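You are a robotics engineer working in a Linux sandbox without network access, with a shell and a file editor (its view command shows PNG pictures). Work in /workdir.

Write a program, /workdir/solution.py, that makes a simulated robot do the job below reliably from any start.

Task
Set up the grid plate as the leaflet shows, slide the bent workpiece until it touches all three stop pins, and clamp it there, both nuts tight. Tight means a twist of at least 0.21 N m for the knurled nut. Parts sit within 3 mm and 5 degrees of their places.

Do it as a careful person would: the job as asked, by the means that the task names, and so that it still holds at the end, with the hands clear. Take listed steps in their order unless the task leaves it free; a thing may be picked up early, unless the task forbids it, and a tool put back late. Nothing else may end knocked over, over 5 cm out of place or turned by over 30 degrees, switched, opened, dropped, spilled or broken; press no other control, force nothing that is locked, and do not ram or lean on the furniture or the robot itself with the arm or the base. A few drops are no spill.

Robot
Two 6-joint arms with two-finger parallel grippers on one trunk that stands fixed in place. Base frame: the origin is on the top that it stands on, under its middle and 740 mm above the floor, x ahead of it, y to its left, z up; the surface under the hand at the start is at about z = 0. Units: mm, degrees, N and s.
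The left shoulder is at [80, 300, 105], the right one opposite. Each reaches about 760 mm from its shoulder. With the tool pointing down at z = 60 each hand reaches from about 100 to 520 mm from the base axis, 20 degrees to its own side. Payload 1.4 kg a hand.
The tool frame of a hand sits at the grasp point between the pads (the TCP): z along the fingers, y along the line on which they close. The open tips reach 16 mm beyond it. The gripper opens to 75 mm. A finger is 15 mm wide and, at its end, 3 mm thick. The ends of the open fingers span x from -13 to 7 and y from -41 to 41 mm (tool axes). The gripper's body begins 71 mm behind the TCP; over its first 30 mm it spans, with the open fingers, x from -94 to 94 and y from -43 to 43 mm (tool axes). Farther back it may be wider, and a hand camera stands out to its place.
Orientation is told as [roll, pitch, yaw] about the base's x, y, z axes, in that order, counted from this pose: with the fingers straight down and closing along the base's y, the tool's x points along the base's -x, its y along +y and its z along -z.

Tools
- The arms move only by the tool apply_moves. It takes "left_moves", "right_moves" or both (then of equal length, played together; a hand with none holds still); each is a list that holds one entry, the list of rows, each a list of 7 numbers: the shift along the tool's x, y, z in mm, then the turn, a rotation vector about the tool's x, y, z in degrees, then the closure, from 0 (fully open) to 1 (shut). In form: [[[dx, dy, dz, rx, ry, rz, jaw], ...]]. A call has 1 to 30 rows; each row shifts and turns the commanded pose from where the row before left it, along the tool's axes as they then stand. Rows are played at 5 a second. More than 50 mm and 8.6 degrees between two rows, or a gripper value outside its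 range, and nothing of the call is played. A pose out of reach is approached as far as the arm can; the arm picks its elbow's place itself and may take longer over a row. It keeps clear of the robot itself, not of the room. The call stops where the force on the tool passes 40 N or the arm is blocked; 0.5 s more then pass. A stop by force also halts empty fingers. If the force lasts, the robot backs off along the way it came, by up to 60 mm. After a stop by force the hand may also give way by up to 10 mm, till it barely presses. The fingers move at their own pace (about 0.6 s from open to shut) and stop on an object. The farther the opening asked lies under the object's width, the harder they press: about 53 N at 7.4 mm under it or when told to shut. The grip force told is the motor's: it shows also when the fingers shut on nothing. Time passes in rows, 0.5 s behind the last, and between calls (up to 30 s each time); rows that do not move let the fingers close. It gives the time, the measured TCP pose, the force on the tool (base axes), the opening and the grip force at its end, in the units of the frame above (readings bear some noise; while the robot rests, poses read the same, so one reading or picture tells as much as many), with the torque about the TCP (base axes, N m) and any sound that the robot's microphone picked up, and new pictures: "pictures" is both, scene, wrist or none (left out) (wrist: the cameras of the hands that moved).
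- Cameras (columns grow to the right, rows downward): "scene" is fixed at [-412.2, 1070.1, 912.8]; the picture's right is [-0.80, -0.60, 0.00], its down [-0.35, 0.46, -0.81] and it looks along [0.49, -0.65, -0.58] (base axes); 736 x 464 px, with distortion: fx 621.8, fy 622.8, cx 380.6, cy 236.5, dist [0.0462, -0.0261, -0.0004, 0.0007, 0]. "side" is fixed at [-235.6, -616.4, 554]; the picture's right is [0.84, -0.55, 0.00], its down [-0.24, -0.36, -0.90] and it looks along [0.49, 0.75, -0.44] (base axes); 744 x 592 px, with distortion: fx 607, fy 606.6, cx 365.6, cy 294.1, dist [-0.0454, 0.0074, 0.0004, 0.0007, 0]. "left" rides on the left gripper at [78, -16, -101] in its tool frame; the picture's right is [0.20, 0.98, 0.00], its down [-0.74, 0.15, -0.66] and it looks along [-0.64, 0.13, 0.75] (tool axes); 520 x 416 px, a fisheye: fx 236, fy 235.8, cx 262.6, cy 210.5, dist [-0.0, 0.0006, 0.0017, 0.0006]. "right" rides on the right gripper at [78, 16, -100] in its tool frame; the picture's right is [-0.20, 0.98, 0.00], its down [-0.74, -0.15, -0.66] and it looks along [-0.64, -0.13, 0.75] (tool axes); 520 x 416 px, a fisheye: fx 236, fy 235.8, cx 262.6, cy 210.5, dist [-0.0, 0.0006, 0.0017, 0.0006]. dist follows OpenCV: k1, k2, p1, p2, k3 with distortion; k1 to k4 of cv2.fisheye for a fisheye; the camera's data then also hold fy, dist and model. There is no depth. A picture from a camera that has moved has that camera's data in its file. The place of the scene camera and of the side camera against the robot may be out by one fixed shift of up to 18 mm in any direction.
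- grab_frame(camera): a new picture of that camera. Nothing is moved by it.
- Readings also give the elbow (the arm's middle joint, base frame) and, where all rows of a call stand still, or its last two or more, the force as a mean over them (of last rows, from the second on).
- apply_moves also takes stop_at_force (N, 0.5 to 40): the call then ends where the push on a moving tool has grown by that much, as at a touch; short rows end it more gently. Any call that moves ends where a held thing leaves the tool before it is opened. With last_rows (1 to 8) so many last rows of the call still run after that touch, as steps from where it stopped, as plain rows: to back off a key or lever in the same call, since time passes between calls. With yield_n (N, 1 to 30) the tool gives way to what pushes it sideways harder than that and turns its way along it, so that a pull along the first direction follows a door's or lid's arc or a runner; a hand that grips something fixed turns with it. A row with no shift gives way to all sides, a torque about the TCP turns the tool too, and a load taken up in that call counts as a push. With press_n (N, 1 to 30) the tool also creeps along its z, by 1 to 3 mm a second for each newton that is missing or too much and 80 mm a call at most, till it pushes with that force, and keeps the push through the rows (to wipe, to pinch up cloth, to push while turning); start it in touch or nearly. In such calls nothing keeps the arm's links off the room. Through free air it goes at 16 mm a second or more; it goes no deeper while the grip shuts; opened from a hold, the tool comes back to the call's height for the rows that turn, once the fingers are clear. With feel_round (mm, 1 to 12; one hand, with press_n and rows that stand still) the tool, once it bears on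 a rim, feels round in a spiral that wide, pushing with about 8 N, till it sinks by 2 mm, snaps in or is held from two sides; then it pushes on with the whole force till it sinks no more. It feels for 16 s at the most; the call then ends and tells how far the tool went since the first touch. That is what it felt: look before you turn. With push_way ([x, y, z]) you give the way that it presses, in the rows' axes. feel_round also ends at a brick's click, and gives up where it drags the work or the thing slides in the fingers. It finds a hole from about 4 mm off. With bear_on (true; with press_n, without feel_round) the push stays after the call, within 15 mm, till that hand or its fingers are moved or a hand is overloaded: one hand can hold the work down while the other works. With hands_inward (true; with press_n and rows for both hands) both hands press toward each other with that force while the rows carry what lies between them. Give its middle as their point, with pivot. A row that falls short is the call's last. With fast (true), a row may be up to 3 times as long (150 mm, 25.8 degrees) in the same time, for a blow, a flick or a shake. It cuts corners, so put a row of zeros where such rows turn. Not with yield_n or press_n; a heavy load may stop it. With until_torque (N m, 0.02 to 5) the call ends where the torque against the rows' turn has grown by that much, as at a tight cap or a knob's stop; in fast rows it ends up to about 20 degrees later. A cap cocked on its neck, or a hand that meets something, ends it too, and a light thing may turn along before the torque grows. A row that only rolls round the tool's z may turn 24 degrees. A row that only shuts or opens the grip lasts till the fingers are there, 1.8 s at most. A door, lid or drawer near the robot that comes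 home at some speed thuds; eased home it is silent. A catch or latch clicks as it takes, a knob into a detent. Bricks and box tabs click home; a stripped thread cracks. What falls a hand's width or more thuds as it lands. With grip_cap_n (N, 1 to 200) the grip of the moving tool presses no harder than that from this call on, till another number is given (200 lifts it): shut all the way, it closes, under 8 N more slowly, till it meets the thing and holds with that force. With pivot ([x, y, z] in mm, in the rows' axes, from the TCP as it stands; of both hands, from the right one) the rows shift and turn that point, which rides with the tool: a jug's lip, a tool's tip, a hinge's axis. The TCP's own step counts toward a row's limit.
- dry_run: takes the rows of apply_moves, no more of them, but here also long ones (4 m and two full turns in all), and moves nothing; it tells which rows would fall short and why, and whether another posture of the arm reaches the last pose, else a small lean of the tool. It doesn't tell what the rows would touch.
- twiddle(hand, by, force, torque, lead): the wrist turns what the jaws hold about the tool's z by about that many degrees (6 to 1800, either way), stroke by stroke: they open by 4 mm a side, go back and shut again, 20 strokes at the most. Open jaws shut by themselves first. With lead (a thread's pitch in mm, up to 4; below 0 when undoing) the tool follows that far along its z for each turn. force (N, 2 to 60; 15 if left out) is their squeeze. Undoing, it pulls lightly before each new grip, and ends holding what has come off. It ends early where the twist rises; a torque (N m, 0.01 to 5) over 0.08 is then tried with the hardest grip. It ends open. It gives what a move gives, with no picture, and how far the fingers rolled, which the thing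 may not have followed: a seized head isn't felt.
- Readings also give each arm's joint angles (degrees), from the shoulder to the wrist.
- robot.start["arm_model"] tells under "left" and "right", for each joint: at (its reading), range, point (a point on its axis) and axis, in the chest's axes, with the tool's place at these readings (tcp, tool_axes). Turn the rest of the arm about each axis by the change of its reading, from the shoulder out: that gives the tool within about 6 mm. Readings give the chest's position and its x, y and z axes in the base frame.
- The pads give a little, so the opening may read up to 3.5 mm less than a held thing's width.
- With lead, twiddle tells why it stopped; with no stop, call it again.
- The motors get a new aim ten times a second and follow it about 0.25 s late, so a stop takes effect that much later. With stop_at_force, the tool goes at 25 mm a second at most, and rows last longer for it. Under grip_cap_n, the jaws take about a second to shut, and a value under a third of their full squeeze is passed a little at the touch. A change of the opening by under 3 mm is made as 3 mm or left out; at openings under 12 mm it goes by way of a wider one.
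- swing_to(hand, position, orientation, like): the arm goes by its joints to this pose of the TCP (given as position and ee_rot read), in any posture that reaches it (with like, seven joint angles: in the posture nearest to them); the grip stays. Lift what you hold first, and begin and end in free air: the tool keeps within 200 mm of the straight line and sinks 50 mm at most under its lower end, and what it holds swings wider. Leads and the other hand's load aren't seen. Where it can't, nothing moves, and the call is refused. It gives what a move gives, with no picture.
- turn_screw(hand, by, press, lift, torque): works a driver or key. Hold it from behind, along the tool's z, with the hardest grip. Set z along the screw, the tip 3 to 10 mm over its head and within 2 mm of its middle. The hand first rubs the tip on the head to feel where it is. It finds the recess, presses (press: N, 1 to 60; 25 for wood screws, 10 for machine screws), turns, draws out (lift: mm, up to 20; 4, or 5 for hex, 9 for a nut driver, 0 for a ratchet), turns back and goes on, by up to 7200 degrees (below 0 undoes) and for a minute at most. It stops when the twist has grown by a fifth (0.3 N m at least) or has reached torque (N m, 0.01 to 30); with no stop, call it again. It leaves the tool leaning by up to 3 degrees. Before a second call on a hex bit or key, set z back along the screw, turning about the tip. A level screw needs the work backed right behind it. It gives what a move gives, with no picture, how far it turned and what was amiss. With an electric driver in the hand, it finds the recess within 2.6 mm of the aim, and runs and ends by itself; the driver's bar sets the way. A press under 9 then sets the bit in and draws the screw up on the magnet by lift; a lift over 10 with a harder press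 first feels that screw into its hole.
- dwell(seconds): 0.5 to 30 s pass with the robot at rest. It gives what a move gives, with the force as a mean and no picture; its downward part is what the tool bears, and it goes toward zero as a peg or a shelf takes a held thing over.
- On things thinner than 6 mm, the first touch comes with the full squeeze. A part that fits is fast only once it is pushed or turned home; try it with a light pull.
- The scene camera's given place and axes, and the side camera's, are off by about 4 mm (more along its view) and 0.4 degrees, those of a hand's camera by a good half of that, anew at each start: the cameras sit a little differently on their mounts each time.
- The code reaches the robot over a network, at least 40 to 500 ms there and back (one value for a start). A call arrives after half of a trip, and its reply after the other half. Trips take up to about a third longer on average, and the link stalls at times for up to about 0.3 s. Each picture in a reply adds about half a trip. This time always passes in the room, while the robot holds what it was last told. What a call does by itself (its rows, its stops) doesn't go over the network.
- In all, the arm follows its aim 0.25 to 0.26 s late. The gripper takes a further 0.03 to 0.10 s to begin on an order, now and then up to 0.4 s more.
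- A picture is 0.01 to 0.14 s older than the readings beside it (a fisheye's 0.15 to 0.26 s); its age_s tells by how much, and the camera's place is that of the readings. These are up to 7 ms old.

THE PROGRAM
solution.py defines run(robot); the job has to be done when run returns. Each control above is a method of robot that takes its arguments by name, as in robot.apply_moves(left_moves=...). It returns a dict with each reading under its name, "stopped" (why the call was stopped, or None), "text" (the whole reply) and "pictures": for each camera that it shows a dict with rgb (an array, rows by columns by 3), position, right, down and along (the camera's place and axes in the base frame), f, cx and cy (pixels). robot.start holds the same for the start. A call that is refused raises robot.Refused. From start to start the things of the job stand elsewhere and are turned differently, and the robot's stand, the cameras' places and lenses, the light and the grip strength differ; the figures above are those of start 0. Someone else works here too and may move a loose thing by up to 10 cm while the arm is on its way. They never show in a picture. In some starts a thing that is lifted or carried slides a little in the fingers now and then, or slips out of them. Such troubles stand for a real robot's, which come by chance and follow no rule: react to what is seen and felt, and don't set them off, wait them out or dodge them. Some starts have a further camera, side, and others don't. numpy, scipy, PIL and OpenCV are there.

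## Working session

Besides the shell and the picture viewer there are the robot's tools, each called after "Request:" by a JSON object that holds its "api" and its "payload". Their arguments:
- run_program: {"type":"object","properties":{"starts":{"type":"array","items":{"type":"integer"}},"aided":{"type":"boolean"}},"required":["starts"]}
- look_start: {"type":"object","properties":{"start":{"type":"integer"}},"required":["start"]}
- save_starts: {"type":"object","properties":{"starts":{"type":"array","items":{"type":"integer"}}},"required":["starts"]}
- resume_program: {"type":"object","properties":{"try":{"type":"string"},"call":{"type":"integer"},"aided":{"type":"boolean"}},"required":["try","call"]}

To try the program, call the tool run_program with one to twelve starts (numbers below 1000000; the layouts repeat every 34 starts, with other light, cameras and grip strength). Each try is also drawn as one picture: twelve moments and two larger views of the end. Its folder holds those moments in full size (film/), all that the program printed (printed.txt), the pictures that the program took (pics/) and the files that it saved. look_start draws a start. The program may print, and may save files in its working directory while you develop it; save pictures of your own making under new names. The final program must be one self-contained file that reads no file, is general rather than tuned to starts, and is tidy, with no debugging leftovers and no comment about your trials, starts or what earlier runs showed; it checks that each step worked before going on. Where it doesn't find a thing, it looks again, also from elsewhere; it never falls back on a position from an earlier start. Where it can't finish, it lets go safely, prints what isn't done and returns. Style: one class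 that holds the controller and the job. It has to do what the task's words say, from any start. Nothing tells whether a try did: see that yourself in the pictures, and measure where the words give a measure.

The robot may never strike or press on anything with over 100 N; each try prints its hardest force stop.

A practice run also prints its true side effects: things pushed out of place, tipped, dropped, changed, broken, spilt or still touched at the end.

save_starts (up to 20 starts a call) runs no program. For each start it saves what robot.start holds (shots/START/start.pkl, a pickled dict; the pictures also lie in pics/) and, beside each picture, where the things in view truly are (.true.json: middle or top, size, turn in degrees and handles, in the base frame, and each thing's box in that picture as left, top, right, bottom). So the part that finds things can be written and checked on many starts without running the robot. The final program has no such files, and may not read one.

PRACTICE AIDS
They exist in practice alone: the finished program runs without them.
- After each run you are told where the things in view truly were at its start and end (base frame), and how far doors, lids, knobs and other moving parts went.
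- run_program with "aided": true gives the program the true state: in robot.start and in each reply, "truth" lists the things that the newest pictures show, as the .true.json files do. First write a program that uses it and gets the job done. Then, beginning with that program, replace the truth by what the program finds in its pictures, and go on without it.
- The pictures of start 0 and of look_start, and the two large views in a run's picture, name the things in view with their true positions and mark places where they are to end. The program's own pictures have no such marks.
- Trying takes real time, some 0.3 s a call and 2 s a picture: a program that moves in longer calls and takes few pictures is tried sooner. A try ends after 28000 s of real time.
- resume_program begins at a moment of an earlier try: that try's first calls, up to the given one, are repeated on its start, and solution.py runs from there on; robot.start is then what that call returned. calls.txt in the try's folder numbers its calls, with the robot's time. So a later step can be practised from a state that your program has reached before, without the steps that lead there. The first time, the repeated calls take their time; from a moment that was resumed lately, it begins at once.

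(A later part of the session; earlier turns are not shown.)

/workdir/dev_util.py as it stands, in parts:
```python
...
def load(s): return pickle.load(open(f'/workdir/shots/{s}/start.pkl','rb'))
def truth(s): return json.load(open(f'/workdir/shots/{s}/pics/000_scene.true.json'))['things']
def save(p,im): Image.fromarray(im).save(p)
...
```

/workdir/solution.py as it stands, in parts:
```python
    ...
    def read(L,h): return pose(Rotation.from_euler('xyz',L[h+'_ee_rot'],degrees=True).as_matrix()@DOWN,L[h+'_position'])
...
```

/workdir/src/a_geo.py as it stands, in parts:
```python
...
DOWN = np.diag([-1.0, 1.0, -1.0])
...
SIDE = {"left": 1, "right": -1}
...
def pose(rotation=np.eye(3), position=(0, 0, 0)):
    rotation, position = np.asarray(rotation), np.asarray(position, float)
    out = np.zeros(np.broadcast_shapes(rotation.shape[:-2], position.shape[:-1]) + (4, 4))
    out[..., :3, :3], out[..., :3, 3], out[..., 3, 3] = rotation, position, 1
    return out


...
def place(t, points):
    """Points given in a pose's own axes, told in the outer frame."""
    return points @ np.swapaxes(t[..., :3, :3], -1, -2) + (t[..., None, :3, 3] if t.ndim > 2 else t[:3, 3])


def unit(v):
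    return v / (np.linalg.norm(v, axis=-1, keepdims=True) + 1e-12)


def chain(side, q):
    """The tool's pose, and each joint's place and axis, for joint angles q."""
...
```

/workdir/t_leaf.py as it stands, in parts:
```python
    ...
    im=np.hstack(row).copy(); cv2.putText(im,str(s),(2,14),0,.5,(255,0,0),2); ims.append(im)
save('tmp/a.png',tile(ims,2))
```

Request:
{"api": "run_program", "payload": {"starts": [0,4,19,5]}}

```text
start 0: the program ran to its end; ended at 126 s after 65 calls; force stops 0; side effects: none; picture: runs/008_start0/film.png
truly, at the start (base frame, mm): rest pad middle [460.0, 477.0, 15.0], turned -156.0 degrees; rest pad middle [392.0, 191.0, 15.0], turned 142.0 degrees; rest pad middle [393.0, 279.0, 15.0], turned 138.0 degrees; stop pin middle [277.0, 598.0, 28.0], turned -51.0 degrees; stop pin middle [181.0, 339.0, 28.0], turned 46.0 degrees; stop pin middle [431.0, 413.0, 28.0], turned 0.0 degrees; bent steel workpiece middle [395.0, -64.0, 17.0], turned -92.0 degrees; spacer sleeve middle [84.0, 55.0, 9.0], turned -154.0 degrees; clamp strap middle [328.0, -189.0, 5.0], turned 97.0 degrees; spacer sleeve middle [101.0, 182.0, 9.0], turned 32.0 degrees; clamp strap middle [177.0, -117.0, 5.0], turned 48.0 degrees; knurled nut middle [303.0, -60.0, 9.0], turned 98.0 degrees; knurled nut middle [56.0, 130.0, 9.0], turned 21.0 degrees; leaflet middle [571.0, 192.0, 133.0], turned -94.0 degrees; parts bin middle [590.0, -320.0, 63.0], turned -87.0 degrees; rubber mallet middle [630.0, 620.0, 29.0], turned -82.0 degrees
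truly, at the end (base frame, mm): rest pad middle [460.0, 477.0, 15.0], turned -156.0 degrees; rest pad middle [392.0, 191.0, 15.0], turned 142.0 degrees; rest pad middle [393.0, 279.0, 15.0], turned 138.0 degrees; stop pin middle [277.0, 598.0, 28.0], turned -51.0 degrees; stop pin middle [181.0, 339.0, 28.0], turned 46.0 degrees; stop pin middle [431.0, 413.0, 28.0], turned 0.0 degrees; bent steel workpiece middle [395.0, -64.0, 17.0], turned -92.0 degrees; spacer sleeve middle [84.0, 55.0, 9.0], turned -154.0 degrees; clamp strap middle [328.0, -189.0, 5.0], turned 97.0 degrees; spacer sleeve middle [101.0, 182.0, 9.0], turned 32.0 degrees; clamp strap middle [177.0, -117.0, 5.0], turned 48.0 degrees; knurled nut middle [303.0, -60.0, 9.0], turned 98.0 degrees; knurled nut middle [56.0, 130.0, 9.0], turned 21.0 degrees; leaflet middle [571.0, 192.0, 133.0], turned -94.0 degrees; parts bin middle [590.0, -320.0, 63.0], turned -87.0 degrees; rubber mallet middle [630.0, 620.0, 29.0], turned -82.0 degrees
t: 1.2
left_position: [331.9, 298.0, 151.6]
left_ee_rot: [-0.1, -15.3, 0.3]
left_wrist_force: [3.4, -0.7, 2.7]
left_wrist_torque: [-0.08, 0.02, 0.0]
left_width: 75.1
left_gripper_force: 0.1
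left_joint angles: [0.3, -4.3, 0.0, 102.0, 67.0, 90.1, 0.6]
left_elbow: [59.9, 300.1, 367.9]
right_position: [397.2, -295.2, 119.3]
right_ee_rot: [0.4, 1.7, -0.1]
right_wrist_force: [0.6, 0.1, -0.6]
right_wrist_torque: [0.01, 0.03, 0.0]
right_width: 75.1
right_gripper_force: 0.2
right_joint angles: [0.5, 26.2, 0.0, 73.8, 81.7, 89.6, 0.6]
right_elbow: [197.0, -299.1, 342.2]
chest position: [-0.0, 0.1, 104.8]
chest axes: [[1.0, 0.0, 0.0], [0.0, 1.0, 0.0], [0.0, 0.0, 1.0]]
[  0.    -4.49  12.49 -23.    -0.     0.  ] [ -0.36  -4.32  11.99 -22.97   0.08   0.64]
t: 2.3
left_position: [331.8, 297.9, 151.6]
left_ee_rot: [-0.1, -15.3, 0.3]
left_wrist_force: [1.5, -0.5, 2.2]
left_wrist_torque: [-0.06, 0.03, 0.01]
left_width: 75.1
left_gripper_force: 0.1
left_joint angles: [0.3, -4.3, 0.0, 102.0, 67.0, 90.0, 0.6]
left_elbow: [59.9, 300.1, 367.9]
right_position: [330.6, -298.5, 151.0]
right_ee_rot: [0.2, -14.8, -0.3]
right_wrist_force: [1.8, 1.4, 3.3]
right_wrist_torque: [0.07, 0.08, -0.09]
right_width: 75.1
right_gripper_force: 0.1
right_joint angles: [0.2, -4.2, 0.0, 102.0, 67.4, 89.9, 0.5]
right_elbow: [61.0, -299.9, 368.0]
chest position: [-0.0, 0.1, 104.8]
chest axes: [[1.0, 0.0, 0.0], [0.0, 1.0, 0.0], [0.0, 0.0, 1.0]]
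[  0.    -4.49  12.49 -23.    -0.     0.  ] [  0.19  -4.15  11.94 -22.59   0.07  -0.48]
t: 125.8
left_position: [328.0, 370.1, 128.8]
left_ee_rot: [9.4, -30.7, -20.7]
left_wrist_force: [3.1, 0.4, 1.5]
left_mean force: [3.41, -0.05, 2.91]
left_wrist_torque: [0.0, 0.01, 0.05]
left_width: 75.1
left_gripper_force: 0.2
left_joint angles: [-15.8, -19.0, 0.0, 122.4, 46.0, 80.3, -31.3]
left_elbow: [-2.9, 282.1, 355.1]
right_position: [295.2, -206.6, 132.2]
right_ee_rot: [-13.8, -7.8, -6.6]
right_wrist_force: [-3.4, -3.1, -2.3]
right_mean force: [-3.17, -3.22, -2.72]
right_wrist_torque: [0.01, -0.06, 0.07]
right_width: 75.1
right_gripper_force: 0.0
right_joint angles: [26.5, 4.7, 0.0, 98.1, 78.4, 105.8, 34.3]
right_elbow: [96.9, -280.8, 368.0]
left joints allow a turn about the tool's z of: [90.0, -160.0]
right joints allow a turn about the tool's z of: [80.0, -160.0]
chest position: [-0.0, 0.1, 104.8]
chest axes: [[1.0, 0.0, 0.0], [0.0, 1.0, 0.0], [0.0, 0.0, 1.0]]

start 4: the program ran to its end; ended at 139 s after 65 calls; force stops 0; side effects: none; picture: runs/008_start4/film.png
truly, at the start (base frame, mm): rest pad middle [480.0, -14.0, 15.0], turned -120.0 degrees; rest pad middle [118.0, 116.0, 15.0], turned -119.0 degrees; rest pad middle [154.0, 375.0, 15.0], turned -110.0 degrees; stop pin middle [210.0, 193.0, 28.0], turned -63.0 degrees; stop pin middle [135.0, 318.0, 28.0], turned 20.0 degrees; stop pin middle [448.0, 183.0, 28.0], turned 179.0 degrees; bent steel workpiece middle [419.0, -359.0, 17.0], turned -111.0 degrees; spacer sleeve middle [131.0, -127.0, 9.0], turned 155.0 degrees; clamp strap middle [93.0, -33.0, 5.0], turned -99.0 degrees; spacer sleeve middle [399.0, -206.0, 9.0], turned -66.0 degrees; clamp strap middle [311.0,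 -238.0, 5.0], turned -97.0 degrees; knurled nut middle [446.0, -76.0, 9.0], turned 53.0 degrees; knurled nut middle [272.0, -383.0, 9.0], turned -138.0 degrees; leaflet middle [614.0, -127.0, 133.0], turned -90.0 degrees; rubber mallet middle [680.0, 420.0, 29.0], turned -82.0 degrees; parts bin middle [640.0, -520.0, 63.0], turned -87.0 degrees
truly, at the end (base frame, mm): rest pad middle [480.0, -14.0, 15.0], turned -120.0 degrees; rest pad middle [118.0, 116.0, 15.0], turned -119.0 degrees; rest pad middle [154.0, 375.0, 15.0], turned -110.0 degrees; stop pin middle [210.0, 193.0, 28.0], turned -63.0 degrees; stop pin middle [135.0, 318.0, 28.0], turned 20.0 degrees; stop pin middle [448.0, 183.0, 28.0], turned 179.0 degrees; bent steel workpiece middle [419.0, -359.0, 17.0], turned -111.0 degrees; spacer sleeve middle [131.0, -127.0, 9.0], turned 155.0 degrees; clamp strap middle [93.0, -33.0, 5.0], turned -99.0 degrees; spacer sleeve middle [399.0, -206.0, 9.0], turned -66.0 degrees; clamp strap middle [311.0, -238.0, 5.0], turned -97.0 degrees; knurled nut middle [446.0, -76.0, 9.0], turned 53.0 degrees; knurled nut middle [272.0, -383.0, 9.0], turned -138.0 degrees; leaflet middle [614.0, -127.0, 133.0], turned -90.0 degrees; rubber mallet middle [680.0, 420.0, 29.0], turned -82.0 degrees
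t: 1.2
left_position: [331.2, 298.6, 151.5]
left_ee_rot: [-0.3, -15.1, 0.1]
left_wrist_force: [2.9, -1.0, 2.5]
left_wrist_torque: [0.0, 0.05, 0.08]
left_width: 75.0
left_gripper_force: 0.1
left_joint angles: [0.1, -4.3, 0.0, 101.9, 67.2, 89.8, 0.2]
left_elbow: [60.2, 300.0, 368.0]
right_position: [396.4, -295.0, 119.3]
right_ee_rot: [0.5, 2.0, -0.1]
right_wrist_force: [-0.2, -0.1, -0.3]
right_wrist_torque: [-0.01, 0.03, -0.02]
right_width: 75.0
right_gripper_force: 0.1
right_joint angles: [0.6, 26.3, 0.0, 73.8, 81.9, 89.5, 0.6]
right_elbow: [196.9, -299.1, 342.0]
chest position: [0.0, -0.0, 105.0]
chest axes: [[1.0, 0.0, 0.0], [0.0, 1.0, 0.0], [0.0, 0.0, 1.0]]
[  0.    -4.49  12.49 -23.    -0.     0.  ] [ -0.11  -4.29  11.97 -22.79  -0.24   0.21]
t: 2.6
left_position: [331.1, 298.6, 151.5]
left_ee_rot: [-0.2, -15.1, 0.1]
left_wrist_force: [2.5, -1.1, 2.1]
left_wrist_torque: [-0.05, 0.02, 0.07]
left_width: 75.0
left_gripper_force: 0.1
left_joint angles: [0.2, -4.3, 0.0, 101.9, 67.3, 89.8, 0.3]
left_elbow: [60.2, 300.0, 368.0]
right_position: [331.2, -297.8, 151.9]
right_ee_rot: [0.1, -15.1, -0.1]
right_wrist_force: [2.1, 0.5, 2.4]
right_wrist_torque: [0.03, 0.11, 0.02]
right_width: 75.0
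right_gripper_force: 0.1
right_joint angles: [0.4, -4.3, 0.0, 101.9, 67.3, 90.0, 0.4]
right_elbow: [60.0, -300.0, 367.9]
chest position: [0.0, -0.0, 105.0]
chest axes: [[1.0, 0.0, 0.0], [0.0, 1.0, 0.0], [0.0, 0.0, 1.0]]
[  0.    -4.49  12.49 -23.    -0.     0.  ] [  0.41  -4.28  11.87 -22.69  -0.03  -0.49]
t: 139.3
left_position: [327.6, 370.9, 128.2]
left_ee_rot: [9.5, -30.6, -21.0]
left_wrist_force: [3.0, 0.2, 1.5]
left_mean force: [2.41, 0.47, 1.83]
left_wrist_torque: [0.0, 0.08, 0.06]
left_width: 75.0
left_gripper_force: 0.1
left_joint angles: [-16.0, -19.0, 0.0, 122.6, 45.9, 80.3, -31.6]
left_elbow: [-3.1, 282.0, 354.9]
right_position: [296.4, -207.6, 131.0]
right_ee_rot: [-14.1, -7.9, -6.6]
right_wrist_force: [-2.5, -3.2, -1.7]
right_mean force: [-4.03, -3.8, -3.13]
right_wrist_torque: [-0.04, -0.04, 0.06]
right_width: 75.0
right_gripper_force: 0.0
right_joint angles: [26.4, 4.9, 0.0, 98.2, 78.1, 106.1, 34.2]
right_elbow: [97.8, -281.0, 367.8]
left joints allow a turn about the tool's z of: [90.0, -160.0]
right joints allow a turn about the tool's z of: [80.0, -160.0]
chest position: [0.0, -0.0, 105.0]
chest axes: [[1.0, 0.0, 0.0], [0.0, 1.0, 0.0], [0.0, 0.0, 1.0]]

start 19: the program ran to its end; ended at 130 s after 65 calls; force stops 0; side effects: none; picture: runs/008_start19/film.png
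truly, at the start (base frame, mm): rest pad middle [270.0, 120.0, 23.0], turned 124.0 degrees; rest pad middle [133.0, 387.0, 15.0], turned 147.0 degrees; rest pad middle [144.0, 83.0, 15.0], turned -62.0 degrees; stop pin middle [475.0, 229.0, 28.0], turned 92.0 degrees; stop pin middle [98.0, 112.0, 28.0], turned -145.0 degrees; stop pin middle [188.0, 454.0, 28.0], turned -88.0 degrees; bent steel workpiece middle [380.0, -177.0, 17.0], turned -173.0 degrees; spacer sleeve middle [198.0, -213.0, 9.0], turned -110.0 degrees; clamp strap middle [110.0, -165.0, 5.0], turned 137.0 degrees; spacer sleeve middle [266.0, -137.0, 9.0], turned -84.0 degrees; clamp strap middle [353.0, -308.0, 5.0], turned 134.0 degrees; knurled nut middle [151.0, -300.0, 9.0], turned 123.0 degrees; knurled nut middle [281.0, -282.0, 9.0], turned -172.0 degrees; parts bin middle [640.0, -420.0, 63.0], turned -87.0 degrees; rubber mallet middle [680.0, 520.0, 29.0], turned -82.0 degrees; leaflet middle [617.0, 16.0, 133.0], turned -88.0 degrees
truly, at the end (base frame, mm): rest pad middle [270.0, 120.0, 23.0], turned 124.0 degrees; rest pad middle [133.0, 387.0, 15.0], turned 147.0 degrees; rest pad middle [144.0, 83.0, 15.0], turned -62.0 degrees; stop pin middle [475.0, 229.0, 28.0], turned 92.0 degrees; stop pin middle [98.0, 112.0, 28.0], turned -145.0 degrees; stop pin middle [188.0, 454.0, 28.0], turned -88.0 degrees; bent steel workpiece middle [380.0, -177.0, 17.0], turned -173.0 degrees; spacer sleeve middle [198.0, -213.0, 9.0], turned -110.0 degrees; clamp strap middle [110.0, -165.0, 5.0], turned 137.0 degrees; spacer sleeve middle [266.0, -137.0, 9.0], turned -84.0 degrees; clamp strap middle [353.0, -308.0, 5.0], turned 134.0 degrees; knurled nut middle [151.0, -300.0, 9.0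], turned 123.0 degrees; knurled nut middle [281.0, -282.0, 9.0], turned -172.0 degrees; rubber mallet middle [680.0, 520.0, 29.0], turned -82.0 degrees; leaflet middle [617.0, 16.0, 133.0], turned -88.0 degrees; parts bin middle [640.0, -420.0, 63.0], turned -87.0 degrees
t: 1.2
left_position: [329.3, 298.2, 152.5]
left_ee_rot: [-0.3, -14.7, 0.3]
left_wrist_force: [3.4, 0.3, 3.1]
left_wrist_torque: [-0.06, 0.04, 0.0]
left_width: 75.0
left_gripper_force: 0.0
left_joint angles: [0.2, -4.4, 0.0, 101.8, 67.8, 89.8, 0.5]
left_elbow: [60.2, 300.1, 368.0]
right_position: [399.1, -294.7, 118.9]
right_ee_rot: [0.4, 1.4, -0.1]
right_wrist_force: [1.5, 0.1, 0.3]
right_wrist_torque: [0.0, 0.0, -0.01]
right_width: 75.0
right_gripper_force: 0.0
right_joint angles: [0.6, 26.3, 0.0, 73.7, 81.3, 89.6, 0.7]
right_elbow: [197.0, -299.0, 342.0]
chest position: [0.1, 0.0, 105.2]
chest axes: [[1.0, 0.0, 0.0], [0.0, 1.0, 0.0], [0.0, 0.0, 1.0]]
[  0.    -4.49  12.49 -23.    -0.     0.  ] [ -0.2   -4.31  11.73 -22.13  -0.17   0.48]
t: 2.4
left_position: [329.6, 298.1, 151.7]
left_ee_rot: [-0.3, -14.8, 0.3]
left_wrist_force: [1.4, 0.0, 1.3]
left_wrist_torque: [-0.05, 0.05, 0.04]
left_width: 75.0
left_gripper_force: 0.2
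left_joint angles: [0.2, -4.4, 0.0, 102.0, 67.6, 89.9, 0.5]
left_elbow: [60.2, 300.1, 368.0]
right_position: [329.4, -297.5, 152.2]
right_ee_rot: [0.3, -14.8, -0.3]
right_wrist_force: [1.6, 1.0, 3.0]
right_wrist_torque: [0.04, 0.05, -0.04]
right_width: 75.0
right_gripper_force: 0.0
right_joint angles: [0.3, -4.4, 0.0, 101.9, 67.7, 89.8, 0.6]
right_elbow: [60.1, -300.0, 368.1]
chest position: [0.1, 0.0, 105.2]
chest axes: [[1.0, -0.0001, 0.0], [0.0001, 1.0, 0.0], [0.0, 0.0, 1.0]]
[  0.    -4.49  12.49 -23.    -0.     0.  ] [  0.35  -4.38  11.88 -22.3    0.13  -0.62]
t: 130.4
left_position: [327.4, 371.9, 128.2]
left_ee_rot: [9.3, -30.7, -20.6]
left_wrist_force: [2.6, 0.2, 2.5]
left_mean force: [3.05, 0.72, 2.55]
left_wrist_torque: [-0.02, 0.1, 0.07]
left_width: 75.0
left_gripper_force: 0.1
left_joint angles: [-16.3, -19.0, 0.0, 122.5, 46.0, 80.0, -31.7]
left_elbow: [-2.9, 281.0, 355.1]
right_position: [296.3, -207.9, 132.0]
right_ee_rot: [-13.8, -8.0, -6.7]
right_wrist_force: [-2.6, -2.7, -1.1]
right_mean force: [-1.35, -1.91, -1.33]
right_wrist_torque: [0.0, -0.03, 0.07]
right_width: 75.0
right_gripper_force: 0.2
right_joint angles: [26.2, 4.6, 0.0, 98.3, 78.1, 105.8, 34.0]
right_elbow: [97.2, -282.0, 367.8]
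left joints allow a turn about the tool's z of: [90.0, -160.0]
right joints allow a turn about the tool's z of: [80.0, -160.0]
chest position: [0.1, 0.0, 105.2]
chest axes: [[1.0, 0.0, 0.0], [0.0, 1.0, 0.0], [0.0, 0.0, 1.0]]

start 5: the program ran to its end; ended at 126 s after 65 calls; force stops 0; side effects: none; picture: runs/008_start5/film.png
truly, at the start (base frame, mm): rest pad middle [432.0, 491.0, 15.0], turned 97.0 degrees; rest pad middle [176.0, 279.0, 15.0], turned 135.0 degrees; rest pad middle [186.0, 214.0, 15.0], turned -79.0 degrees; stop pin middle [465.0, 361.0, 28.0], turned 151.0 degrees; stop pin middle [218.0, 672.0, 28.0], turned 86.0 degrees; stop pin middle [194.0, 459.0, 28.0], turned -22.0 degrees; bent steel workpiece middle [403.0, -67.0, 17.0], turned 36.0 degrees; spacer sleeve middle [124.0, 169.0, 9.0], turned 74.0 degrees; clamp strap middle [488.0, 192.0, 5.0], turned -52.0 degrees; spacer sleeve middle [205.0, -149.0, 9.0], turned 23.0 degrees; clamp strap middle [296.0, 69.0, 5.0], turned -51.0 degrees; knurled nut middle [277.0, -45.0, 9.0], turned 40.0 degrees; knurled nut middle [159.0, -65.0, 9.0], turned -3.0 degrees; leaflet middle [645.0, 311.0, 133.0], turned -91.0 degrees; parts bin middle [640.0, -220.0, 63.0], turned -87.0 degrees
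truly, at the end (base frame, mm): rest pad middle [432.0, 491.0, 15.0], turned 97.0 degrees; rest pad middle [176.0, 279.0, 15.0], turned 135.0 degrees; rest pad middle [186.0, 214.0, 15.0], turned -79.0 degrees; stop pin middle [465.0, 361.0, 28.0], turned 151.0 degrees; stop pin middle [218.0, 672.0, 28.0], turned 86.0 degrees; stop pin middle [194.0, 459.0, 28.0], turned -22.0 degrees; bent steel workpiece middle [403.0, -67.0, 17.0], turned 36.0 degrees; spacer sleeve middle [124.0, 169.0, 9.0], turned 74.0 degrees; clamp strap middle [488.0, 192.0, 5.0], turned -52.0 degrees; spacer sleeve middle [205.0, -149.0, 9.0], turned 23.0 degrees; clamp strap middle [296.0, 69.0, 5.0], turned -51.0 degrees; knurled nut middle [277.0, -45.0, 9.0], turned 40.0 degrees; knurled nut middle [159.0, -65.0, 9.0], turned -3.0 degrees; leaflet middle [645.0, 311.0, 133.0], turned -91.0 degrees; parts bin middle [640.0, -220.0, 63.0], turned -87.0 degrees
t: 1.1
left_position: [331.5, 297.2, 150.7]
left_ee_rot: [-0.5, -15.0, 0.3]
left_wrist_force: [3.0, -0.7, 2.4]
left_wrist_torque: [-0.01, 0.02, 0.01]
left_width: 75.0
left_gripper_force: 0.1
left_joint angles: [0.3, -4.2, 0.0, 102.1, 67.0, 89.7, 0.6]
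left_elbow: [61.0, 300.0, 367.8]
right_position: [397.8, -295.3, 119.1]
right_ee_rot: [0.4, 1.7, -0.1]
right_wrist_force: [0.8, 0.4, 0.2]
right_wrist_torque: [-0.01, -0.03, 0.03]
right_width: 75.0
right_gripper_force: 0.0
right_joint angles: [0.5, 26.3, 0.0, 73.7, 81.6, 89.6, 0.6]
right_elbow: [197.0, -299.0, 342.1]
chest position: [-0.1, -0.0, 105.1]
chest axes: [[1.0, 0.0, 0.0], [0.0, 1.0, 0.0], [0.0, 0.0, 1.0]]
[  0.    -4.49  12.49 -23.    -0.     0.  ] [ -0.29  -4.15  12.02 -22.87  -0.35   0.57]
t: 2.3
left_position: [331.4, 297.2, 150.7]
left_ee_rot: [-0.5, -15.0, 0.3]
left_wrist_force: [1.9, -0.8, 1.7]
left_wrist_torque: [-0.01, 0.02, 0.06]
left_width: 75.0
left_gripper_force: 0.0
left_joint angles: [0.3, -4.2, 0.0, 102.1, 67.1, 89.7, 0.6]
left_elbow: [61.0, 300.0, 367.8]
right_position: [330.2, -298.7, 150.4]
right_ee_rot: [0.3, -14.8, -0.1]
right_wrist_force: [3.7, 1.2, 3.8]
right_wrist_torque: [0.03, 0.05, -0.1]
right_width: 75.0
right_gripper_force: 0.2
right_joint angles: [0.1, -4.3, 0.0, 102.2, 67.2, 89.8, 0.2]
right_elbow: [60.1, -299.9, 368.0]
chest position: [-0.1, -0.0, 105.1]
chest axes: [[1.0, 0.0, 0.0], [0.0, 1.0, 0.0], [0.0, 0.0, 1.0]]
[  0.    -4.49  12.49 -23.    -0.     0.  ] [  0.09  -4.25  12.17 -22.72   0.25  -0.18]
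t: 126.0
left_position: [328.9, 370.0, 128.0]
left_ee_rot: [9.2, -30.6, -20.8]
left_wrist_force: [2.2, 1.0, 1.2]
left_mean force: [3.68, -0.17, 2.19]
left_wrist_torque: [0.02, 0.03, 0.05]
left_width: 75.0
left_gripper_force: 0.1
left_joint angles: [-15.8, -18.7, 0.0, 122.3, 45.9, 80.2, -31.4]
left_elbow: [-2.0, 282.0, 354.9]
right_position: [296.6, -206.6, 131.2]
right_ee_rot: [-13.7, -8.0, -6.6]
right_wrist_force: [-3.5, -2.6, -1.5]
right_mean force: [-4.06, -3.52, -2.87]
right_wrist_torque: [0.0, -0.07, 0.06]
right_width: 75.0
right_gripper_force: 0.0
right_joint angles: [26.4, 4.6, 0.0, 98.4, 77.9, 105.8, 34.1]
right_elbow: [97.1, -282.0, 367.9]
left joints allow a turn about the tool's z of: [90.0, -160.0]
right joints allow a turn about the tool's z of: [80.0, -160.0]
chest position: [-0.1, -0.0, 105.1]
chest axes: [[1.0, 0.0, 0.0], [0.0, 1.0, 0.0], [0.0, 0.0, 1.0]]
```

```bash
ls /workdir/runs
```

```text
003_start4
004_start0
005_start0
006_start19
007_start19
008_start0
008_start19
008_start4
008_start5
```

```bash
cd /workdir && for s in 0 4 19 5; do stat -c '%y %n' runs/008_start$s/{solution.py,log.pkl,film.png} runs/008_start$s/pics/000_left.png; done; cat > t_lag.py <<'EOF'
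exec(open('src/a_geo.py').read())
import pickle
np.set_printoptions(suppress=True,linewidth=160,precision=2)
for s in (0,4,19,5):
  log=pickle.load(open(f'runs/008_start{s}/log.pkl','rb'))
  for h in SIDE:
    D=[r for r in log if r[0]==h]; cmd=np.array([r[2] for r in D]); q=np.array([r[3] for r in D]); big=np.array([r[1]=='big' for r in D])
    T,P,A=chain(SIDE[h],q); F=np.array([r[6] for r in D]); M=np.array([r[5] for r in D])
    tau=np.einsum('nij,nj->ni',np.cross(A,T[:,None,:3,3]-P),F)/1000+np.einsum('nij,nj->ni',A,M)
    lag=cmd-q; sg=np.sign(np.diff(cmd,axis=0,prepend=cmd[:1])); ok=big&(np.arange(len(D))>0)
    out=[]
    for j in range(6):
        k=np.polyfit(tau[:,j],lag[:,j],1); m=ok&(np.abs(np.diff(cmd[:,j],prepend=0))>2); b=np.polyfit(sg[m,j],lag[m,j],1)
        out.append([k[0],k[1],np.std(lag[:,j]-np.polyval(k,tau[:,j])),b[0],b[1],np.std(lag[m,j]-np.polyval(b,sg[m,j]))])
    print(s,h); print(np.array(out).T)
    if s==0 and h=='left': print(np.c_[lag[:14],tau[:14]])
EOF
python3 t_lag.py
```

```text
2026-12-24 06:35:25.951667209 +0000 runs/008_start0/solution.py
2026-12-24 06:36:30.195955225 +0000 runs/008_start0/log.pkl
1970-01-01 00:00:00.000000000 +0000 runs/008_start0/film.png
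1970-01-01 00:00:00.000000000 +0000 runs/008_start0/pics/000_left.png
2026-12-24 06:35:27.159509657 +0000 runs/008_start4/solution.py
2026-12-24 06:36:33.664320797 +0000 runs/008_start4/log.pkl
1970-01-01 00:00:00.000000000 +0000 runs/008_start4/film.png
1970-01-01 00:00:00.000000000 +0000 runs/008_start4/pics/000_left.png
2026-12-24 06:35:25.668189756 +0000 runs/008_start19/solution.py
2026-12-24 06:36:29.418426736 +0000 runs/008_start19/log.pkl
1970-01-01 00:00:00.000000000 +0000 runs/008_start19/film.png
1970-01-01 00:00:00.000000000 +0000 runs/008_start19/pics/000_left.png
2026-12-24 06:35:25.821148710 +0000 runs/008_start5/solution.py
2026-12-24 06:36:27.927903212 +0000 runs/008_start5/log.pkl
1970-01-01 00:00:00.000000000 +0000 runs/008_start5/film.png
1970-01-01 00:00:00.000000000 +0000 runs/008_start5/pics/000_left.png
0 left
[[-0.65  0.11 -0.39 -0.08 -1.71 -2.55]
 [ 0.07  0.23  0.09  0.09 -0.08  0.  ]
 [ 0.19  0.3   0.31  0.43  0.4   0.3 ]
 [ 0.27  0.35  0.67  0.45  0.44  0.42]
 [ 0.04  0.03 -0.12 -0.05  0.01  0.1 ]
 [ 0.1   0.17  0.17  0.18  0.12  0.23]]
[[ 0.28 -0.72  0.53  0.38  0.3   0.1  -0.33 -0.13 -0.61 -0.47 -0.22  0.02]
 [ 0.31 -0.42  0.25  0.62  0.09  0.17 -0.24 -0.07 -0.42 -0.37 -0.14 -0.01]
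 [ 0.58 -0.13 -0.05  0.86 -0.26  0.12 -0.33 -0.14 -0.49 -0.37 -0.22  0.02]
 [ 0.07  0.09 -0.32  0.49 -0.13  0.41 -0.18  0.26  1.08  0.68 -0.12  0.  ]
 [ 0.13  0.14 -0.52  0.48 -0.31  0.45 -0.22  0.32  1.16  0.66 -0.11  0.01]
 [ 0.22  0.2  -0.51  0.27 -0.53  0.36 -0.2   0.53  1.45  0.67 -0.1  -0.04]
 [ 0.11  0.05 -0.41  0.2  -0.32  0.37 -0.19  0.49  1.45  0.75 -0.06 -0.04]
 [ 0.36  0.3  -0.64  0.43 -0.57  0.62 -0.18  0.41  1.17  0.57 -0.09  0.  ]
 [ 0.16  0.12 -0.52  0.38 -0.32  0.72 -0.2   0.42  1.29  0.66 -0.08 -0.03]
 [ 0.45  0.34 -0.73  0.61 -0.63  0.45 -0.09  0.18  0.61  0.28 -0.06 -0.  ]
 [ 0.1   0.47 -0.88  0.55 -0.29  0.5  -0.29  0.38  1.16  0.58 -0.15  0.03]
 [ 0.37  0.27 -0.72  0.44 -0.54  0.24 -0.07  0.37  1.18  0.56  0.05 -0.07]
 [ 0.26  0.56 -0.98  0.73 -0.36  0.25 -0.24  0.34  0.86  0.39 -0.1  -0.03]
 [-0.2  -0.14  0.41 -0.56  0.41  0.18  0.19 -0.09 -0.34 -0.17  0.16 -0.12]]
0 right
[[-0.68  0.12 -0.5   0.23 -1.   -2.89]
 [-0.1   0.15  0.19 -0.09 -0.06  0.07]
 [ 0.21  0.31  0.23  0.38  0.31  0.38]
 [ 0.25  0.49  0.46  0.33  0.43  0.6 ]
 [-0.14 -0.06  0.05  0.03 -0.    0.13]
 [ 0.17  0.2   0.2   0.22  0.13  0.17]]
4 left
[[-0.64  0.19 -0.46  0.08 -1.17 -1.83]
 [ 0.03  0.32  0.03  0.09 -0.03  0.07]
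 [ 0.18  0.28  0.27  0.52  0.37  0.28]
 [ 0.25  0.42  0.68  0.56  0.42  0.39]
 [ 0.04  0.02 -0.11  0.    0.03  0.13]
 [ 0.16  0.12  0.13  0.11  0.16  0.23]]
4 right
[[-0.61  0.1  -0.45  0.2  -1.07 -1.43]
 [-0.12  0.11  0.23 -0.12 -0.07  0.02]
 [ 0.18  0.29  0.32  0.44  0.35  0.38]
 [ 0.31  0.37  0.57  0.45  0.41  0.45]
 [-0.15 -0.13  0.16 -0.13 -0.04  0.14]
 [ 0.17  0.12  0.21  0.21  0.17  0.15]]
19 left
[[-0.73 -0.06 -0.24 -0.15 -1.52 -2.41]
 [ 0.07  0.31 -0.04  0.13 -0.07 -0.02]
 [ 0.21  0.36  0.31  0.49  0.36  0.32]
 [ 0.33  0.38  0.48  0.45  0.4   0.44]
 [ 0.05 -0.07  0.01 -0.1   0.07  0.05]
 [ 0.1   0.13  0.17  0.17  0.12  0.17]]
19 right
[[-0.61  0.27 -0.54  0.26 -1.07 -1.18]
 [-0.11  0.11  0.29 -0.18 -0.11  0.07]
 [ 0.24  0.35  0.33  0.46  0.31  0.44]
 [ 0.28  0.57  0.64  0.43  0.46  0.54]
 [-0.16 -0.09  0.19 -0.14 -0.03  0.24]
 [ 0.11  0.16  0.16  0.16  0.14  0.19]]
5 left
[[-0.71  0.18 -0.37 -0.08 -1.52 -2.3 ]
 [ 0.04  0.22  0.16  0.06 -0.08  0.03]
 [ 0.21  0.31  0.27  0.45  0.44  0.31]
 [ 0.21  0.44  0.62  0.5   0.53  0.39]
 [-0.06 -0.05 -0.03 -0.05  0.11  0.12]
 [ 0.13  0.17  0.16  0.14  0.17  0.22]]
5 right
[[-0.58  0.12 -0.49  0.21 -1.12 -3.26]
 [-0.16  0.15  0.23 -0.09 -0.06  0.06]
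 [ 0.2   0.31  0.28  0.49  0.35  0.34]
 [ 0.27  0.46  0.56  0.41  0.52  0.6 ]
 [-0.17 -0.07  0.12 -0.12  0.08  0.14]
 [ 0.1   0.17  0.14  0.14  0.18  0.16]]
```

```bash
cd /workdir
cat > t_map.py <<'EOF'
from dev_util import *
im=np.full((950,1700,3),255,np.uint8)
def px(x,y): return (int(850-y),int(830-x))
col={'rest pad':(0,0,255),'stop pin':(200,160,0),'spacer sleeve':(0,0,0),'knurled nut':(120,0,120),'clamp strap':(255,80,0),'bent steel workpiece':(120,120,120),'leaflet':(0,170,0),'parts bin':(220,220,0),'rubber mallet':(0,200,200)}
for s in range(34):
    for t in truth(s):
        c=t['centre']; k=col[t['name']]
        if t['size'][0]>100:
            a=np.radians(t['yaw']); R=np.array([[np.cos(a),-np.sin(a)],[np.sin(a),np.cos(a)]])
            P=np.array([[-1,-1],[1,-1],[1,1],[-1,1]])*np.array(t['size'][:2])/2@R.T+c[:2]
            cv2.polylines(im,[np.array([px(*p) for p in P])],True,k,1)
        else:
            cv2.circle(im,px(*c[:2]),6,k,-1)
            if min(np.hypot(c[0]-60,abs(c[1])-300),999)>480 or np.hypot(c[0]-60,abs(c[1])-300)<100 or np.hypot(*c[:2])<110: cv2.putText(im,str(s),px(c[0],c[1]-7),0,.45,k,1)
for s in (1,-1):
    for r in (40,460): cv2.circle(im,px(60,300*s),r,(255,0,0),1)
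cv2.circle(im,px(0,0),50,(255,0,0),1)
for x in range(0,801,100): cv2.putText(im,str(x),(0,px(x,0)[1]),0,.5,(0,0,0),1)
for y in range(-800,801,100): cv2.putText(im,str(y),(px(0,y)[0],945),0,.5,(0,0,0),1)
save('tmp/a.png',im)
EOF
python3 t_map.py
```

```text
(no output)
```

View /workdir/tmp/a.png

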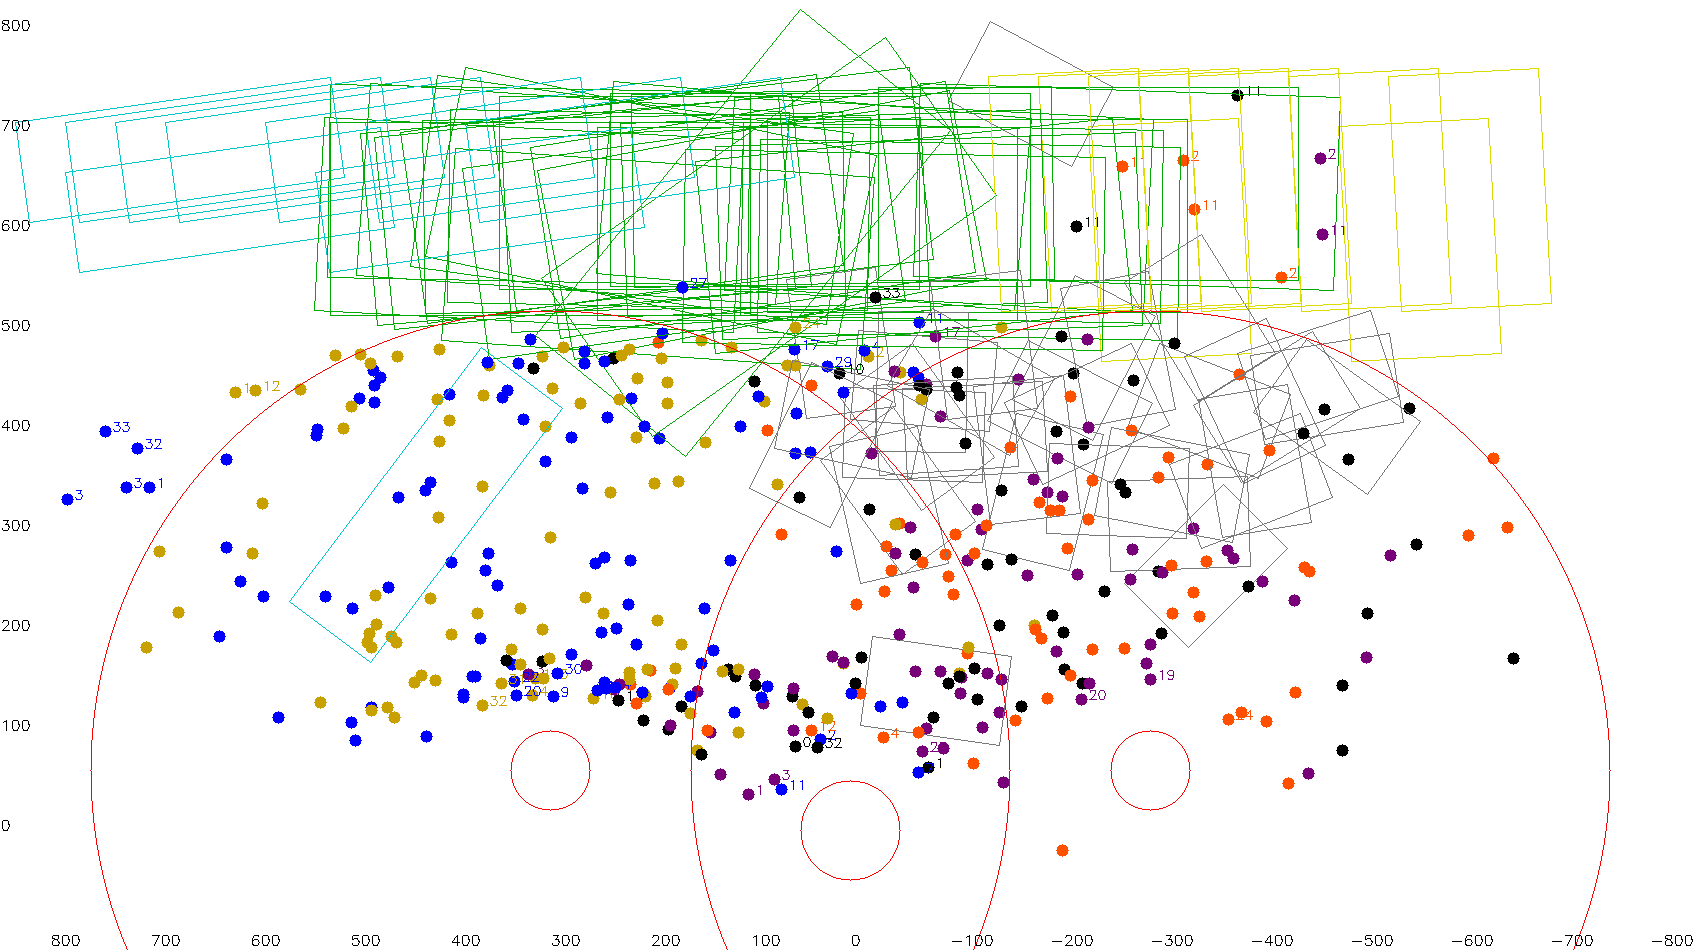

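```bash
cd /workdir && cat > t_survey.py <<'EOF'
exec(open('src/a_geo.py').read())
from dev_util import load,save
np.set_printoptions(suppress=True,linewidth=160,precision=1)
S=load(0); c=S['pictures']['left']; T=pose(Rotation.from_euler('xyz',S['left_ee_rot'],degrees=True).as_matrix()@DOWN,S['left_position'])
M=np.linalg.inv(T)@pose(np.array([c['right'],c['down'],c['along']]).T,c['position'])
mask=np.zeros((416,520),np.uint8); cv2.circle(mask,(262,210),250,1,-1); mask[:10]=0
cv2.fillPoly(mask,[np.array([[197,160],[95,290],[95,416],[405,416],[405,305],[320,180],[305,300],[210,290]])],0)
rng=np.random.default_rng(0); N=400000
q=np.c_[rng.integers(-14,21,N)*5,rng.integers(-12,6,N)*5,rng.integers(-12,14,N)*5,rng.integers(-16,0,N)*5,rng.integers(-12,13,N)*5,rng.integers(-22,23,N)*5].astype(float)
T,P,A=chain(1,q); C=T@M; tip=T[:,:3,3]
ok=(tip[:,2]>190)&(tip[:,0]<370)&(P[:,4,0]<380)&(C[:,0,3]<380)&(C[:,2,3]>280)&(C[:,2,3]<400)&(tip[:,1]>170)&(P[:,4,1]>170)&(C[:,1,3]>160)&(C[:,2,2]<-.6)&(np.hypot(tip[:,0]-60,tip[:,1]-300)>170)&(np.hypot(C[:,0,3]-60,C[:,1,3]-300)>150)&(P[:,2,0]>-110)&(tip[:,0]>100)
q,C,P=q[ok][:6000],C[ok][:6000],P[ok][:6000]; print(len(q))
G=np.array([[x,y,10] for x in range(-40,760,40) for y in range(-60,840,40)],float)
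W=np.where((G[:,0]<540)&(G[:,0]>30),1,.4)*np.where(G[:,1]<560,1,.6)*(np.hypot(G[:,0]-60,G[:,1]-300)>60)*(np.hypot(G[:,0],G[:,1])>70)
Q=[]
for Ci,Pi in zip(C,P):
    d=place(np.linalg.inv(Ci),G); r=np.hypot(d[:,0],d[:,1]); u=(d[:,:2]*(236*np.arctan2(r,d[:,2])/r)[:,None]+[262,210]).astype(int)
    v=(u[:,0]>=0)&(u[:,0]<520)&(u[:,1]>=0)&(u[:,1]<416); v[v]=mask[u[v,1],u[v,0]]>0
    pts=np.linspace(Pi[1],Pi[2],6).tolist()+[[60,300,40]]; e=unit(G-Ci[:3,3])
    for p in pts:
        w=p-Ci[:3,3]; t=np.clip(e@w,0,np.linalg.norm(d,axis=1)); v&=np.linalg.norm(w-e*t[:,None],axis=1)>50
    Q.append(v*np.minimum(1,400/np.linalg.norm(d,axis=1))**1.5)
Q=np.array(Q); n=5; pick=list(range(n))
def val(rest):
    a=np.sort(Q[rest],0); b1,b2=a[-1],a[-2]
    return ((np.maximum(Q,b1)+.4*np.maximum(b2,np.minimum(Q,b1)))*W).sum(1)
for it in range(6):
    for k in range(n): pick[k]=val(pick[:k]+pick[k+1:]).argmax()
pick.sort(key=lambda i:q[i,0])
for i in pick: print(q[i],C[i,:3,3],C[i,:3,2]*10,chain(1,q[i])[0][:3,3])
print((Q[pick].max(0).reshape(20,-1)[::-1,::-1]*9).round().astype(int))
EOF
python3 t_survey.py
```

```text
3725
[  5. -10.  20. -25. -35. 110.] [368.  199.3 333.2] [ -0.9   0.2 -10. ] [358.8 196.4 205.3]
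[  25.    5.   -5.   -5.   15. -105.] [286.5 554.6 323.8] [ 2.2 -3.8 -9. ] [313.4 511.  206.2]
[ 35. -25.  35.  -5. -45.  65.] [233.  262.7 326.7] [ 1.  -0.3 -9.9] [247.9 253.6 199.7]
[ 50.   5.   0.  -5.  25. -95.] [137.5 609.1 324.7] [ 2.6 -1.2 -9.6] [166.1 597.6 200.2]
[ 85. -25.  30. -10. -35. 100.] [210.9 487.8 325.5] [-0.8 -1.5 -9.9] [206.2 469.4 198.7]
[[4 5 5 6 6 6 6 6 6 6 6 6 6 7 7 7 7 7 7 6 6 4 4]
 [4 6 6 6 6 6 6 6 6 6 6 7 7 7 7 8 8 7 7 7 7 5 4]
 [5 6 6 7 7 7 7 7 7 7 7 7 8 8 8 8 8 8 8 8 7 7 5]
 [5 6 7 7 7 8 8 8 8 7 7 8 8 9 9 9 9 9 9 8 8 7 5]
 [7 7 7 8 8 8 8 8 8 8 8 8 9 9 9 9 9 9 9 9 8 8 7]
 [7 8 8 8 9 9 9 9 9 9 8 9 9 9 9 9 9 9 9 9 9 8 8]
 [7 8 9 9 9 9 9 9 9 8 8 8 9 9 9 9 9 9 9 9 9 9 8]
 [7 8 9 9 9 9 9 9 9 9 9 9 9 9 9 9 9 9 9 9 9 9 8]
 [7 8 9 9 9 9 9 9 9 9 9 9 9 9 9 9 9 9 9 9 9 9 8]
 [8 8 9 9 9 9 9 9 9 9 9 9 9 9 9 9 9 9 9 9 9 9 9]
 [8 9 9 9 9 9 9 9 9 9 9 9 9 9 9 9 9 9 9 9 9 9 8]
 [9 9 9 9 9 9 9 9 9 9 9 9 9 9 9 9 9 9 9 9 9 9 8]
 [9 9 9 9 9 9 9 9 9 9 9 9 9 9 9 9 9 9 9 9 9 9 8]
 [9 9 9 9 9 9 9 9 9 9 9 9 9 9 9 9 9 9 9 9 9 8 8]
 [9 9 9 9 9 9 9 9 9 9 9 9 9 8 8 8 9 9 9 9 9 8 7]
 [9 9 9 9 9 9 9 9 9 9 9 9 9 8 7 9 9 9 9 9 9 8 7]
 [9 9 9 9 9 9 9 9 9 9 9 9 8 0 0 9 9 9 9 9 8 8 7]
 [9 9 9 9 9 9 9 9 9 9 9 9 8 0 0 9 9 9 9 8 8 7 7]
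 [6 7 9 9 9 9 9 9 9 9 9 9 8 7 9 9 9 9 8 8 7 7 6]
 [6 6 7 9 9 9 9 9 9 9 9 8 8 7 6 8 8 8 8 7 7 6 6]]
```

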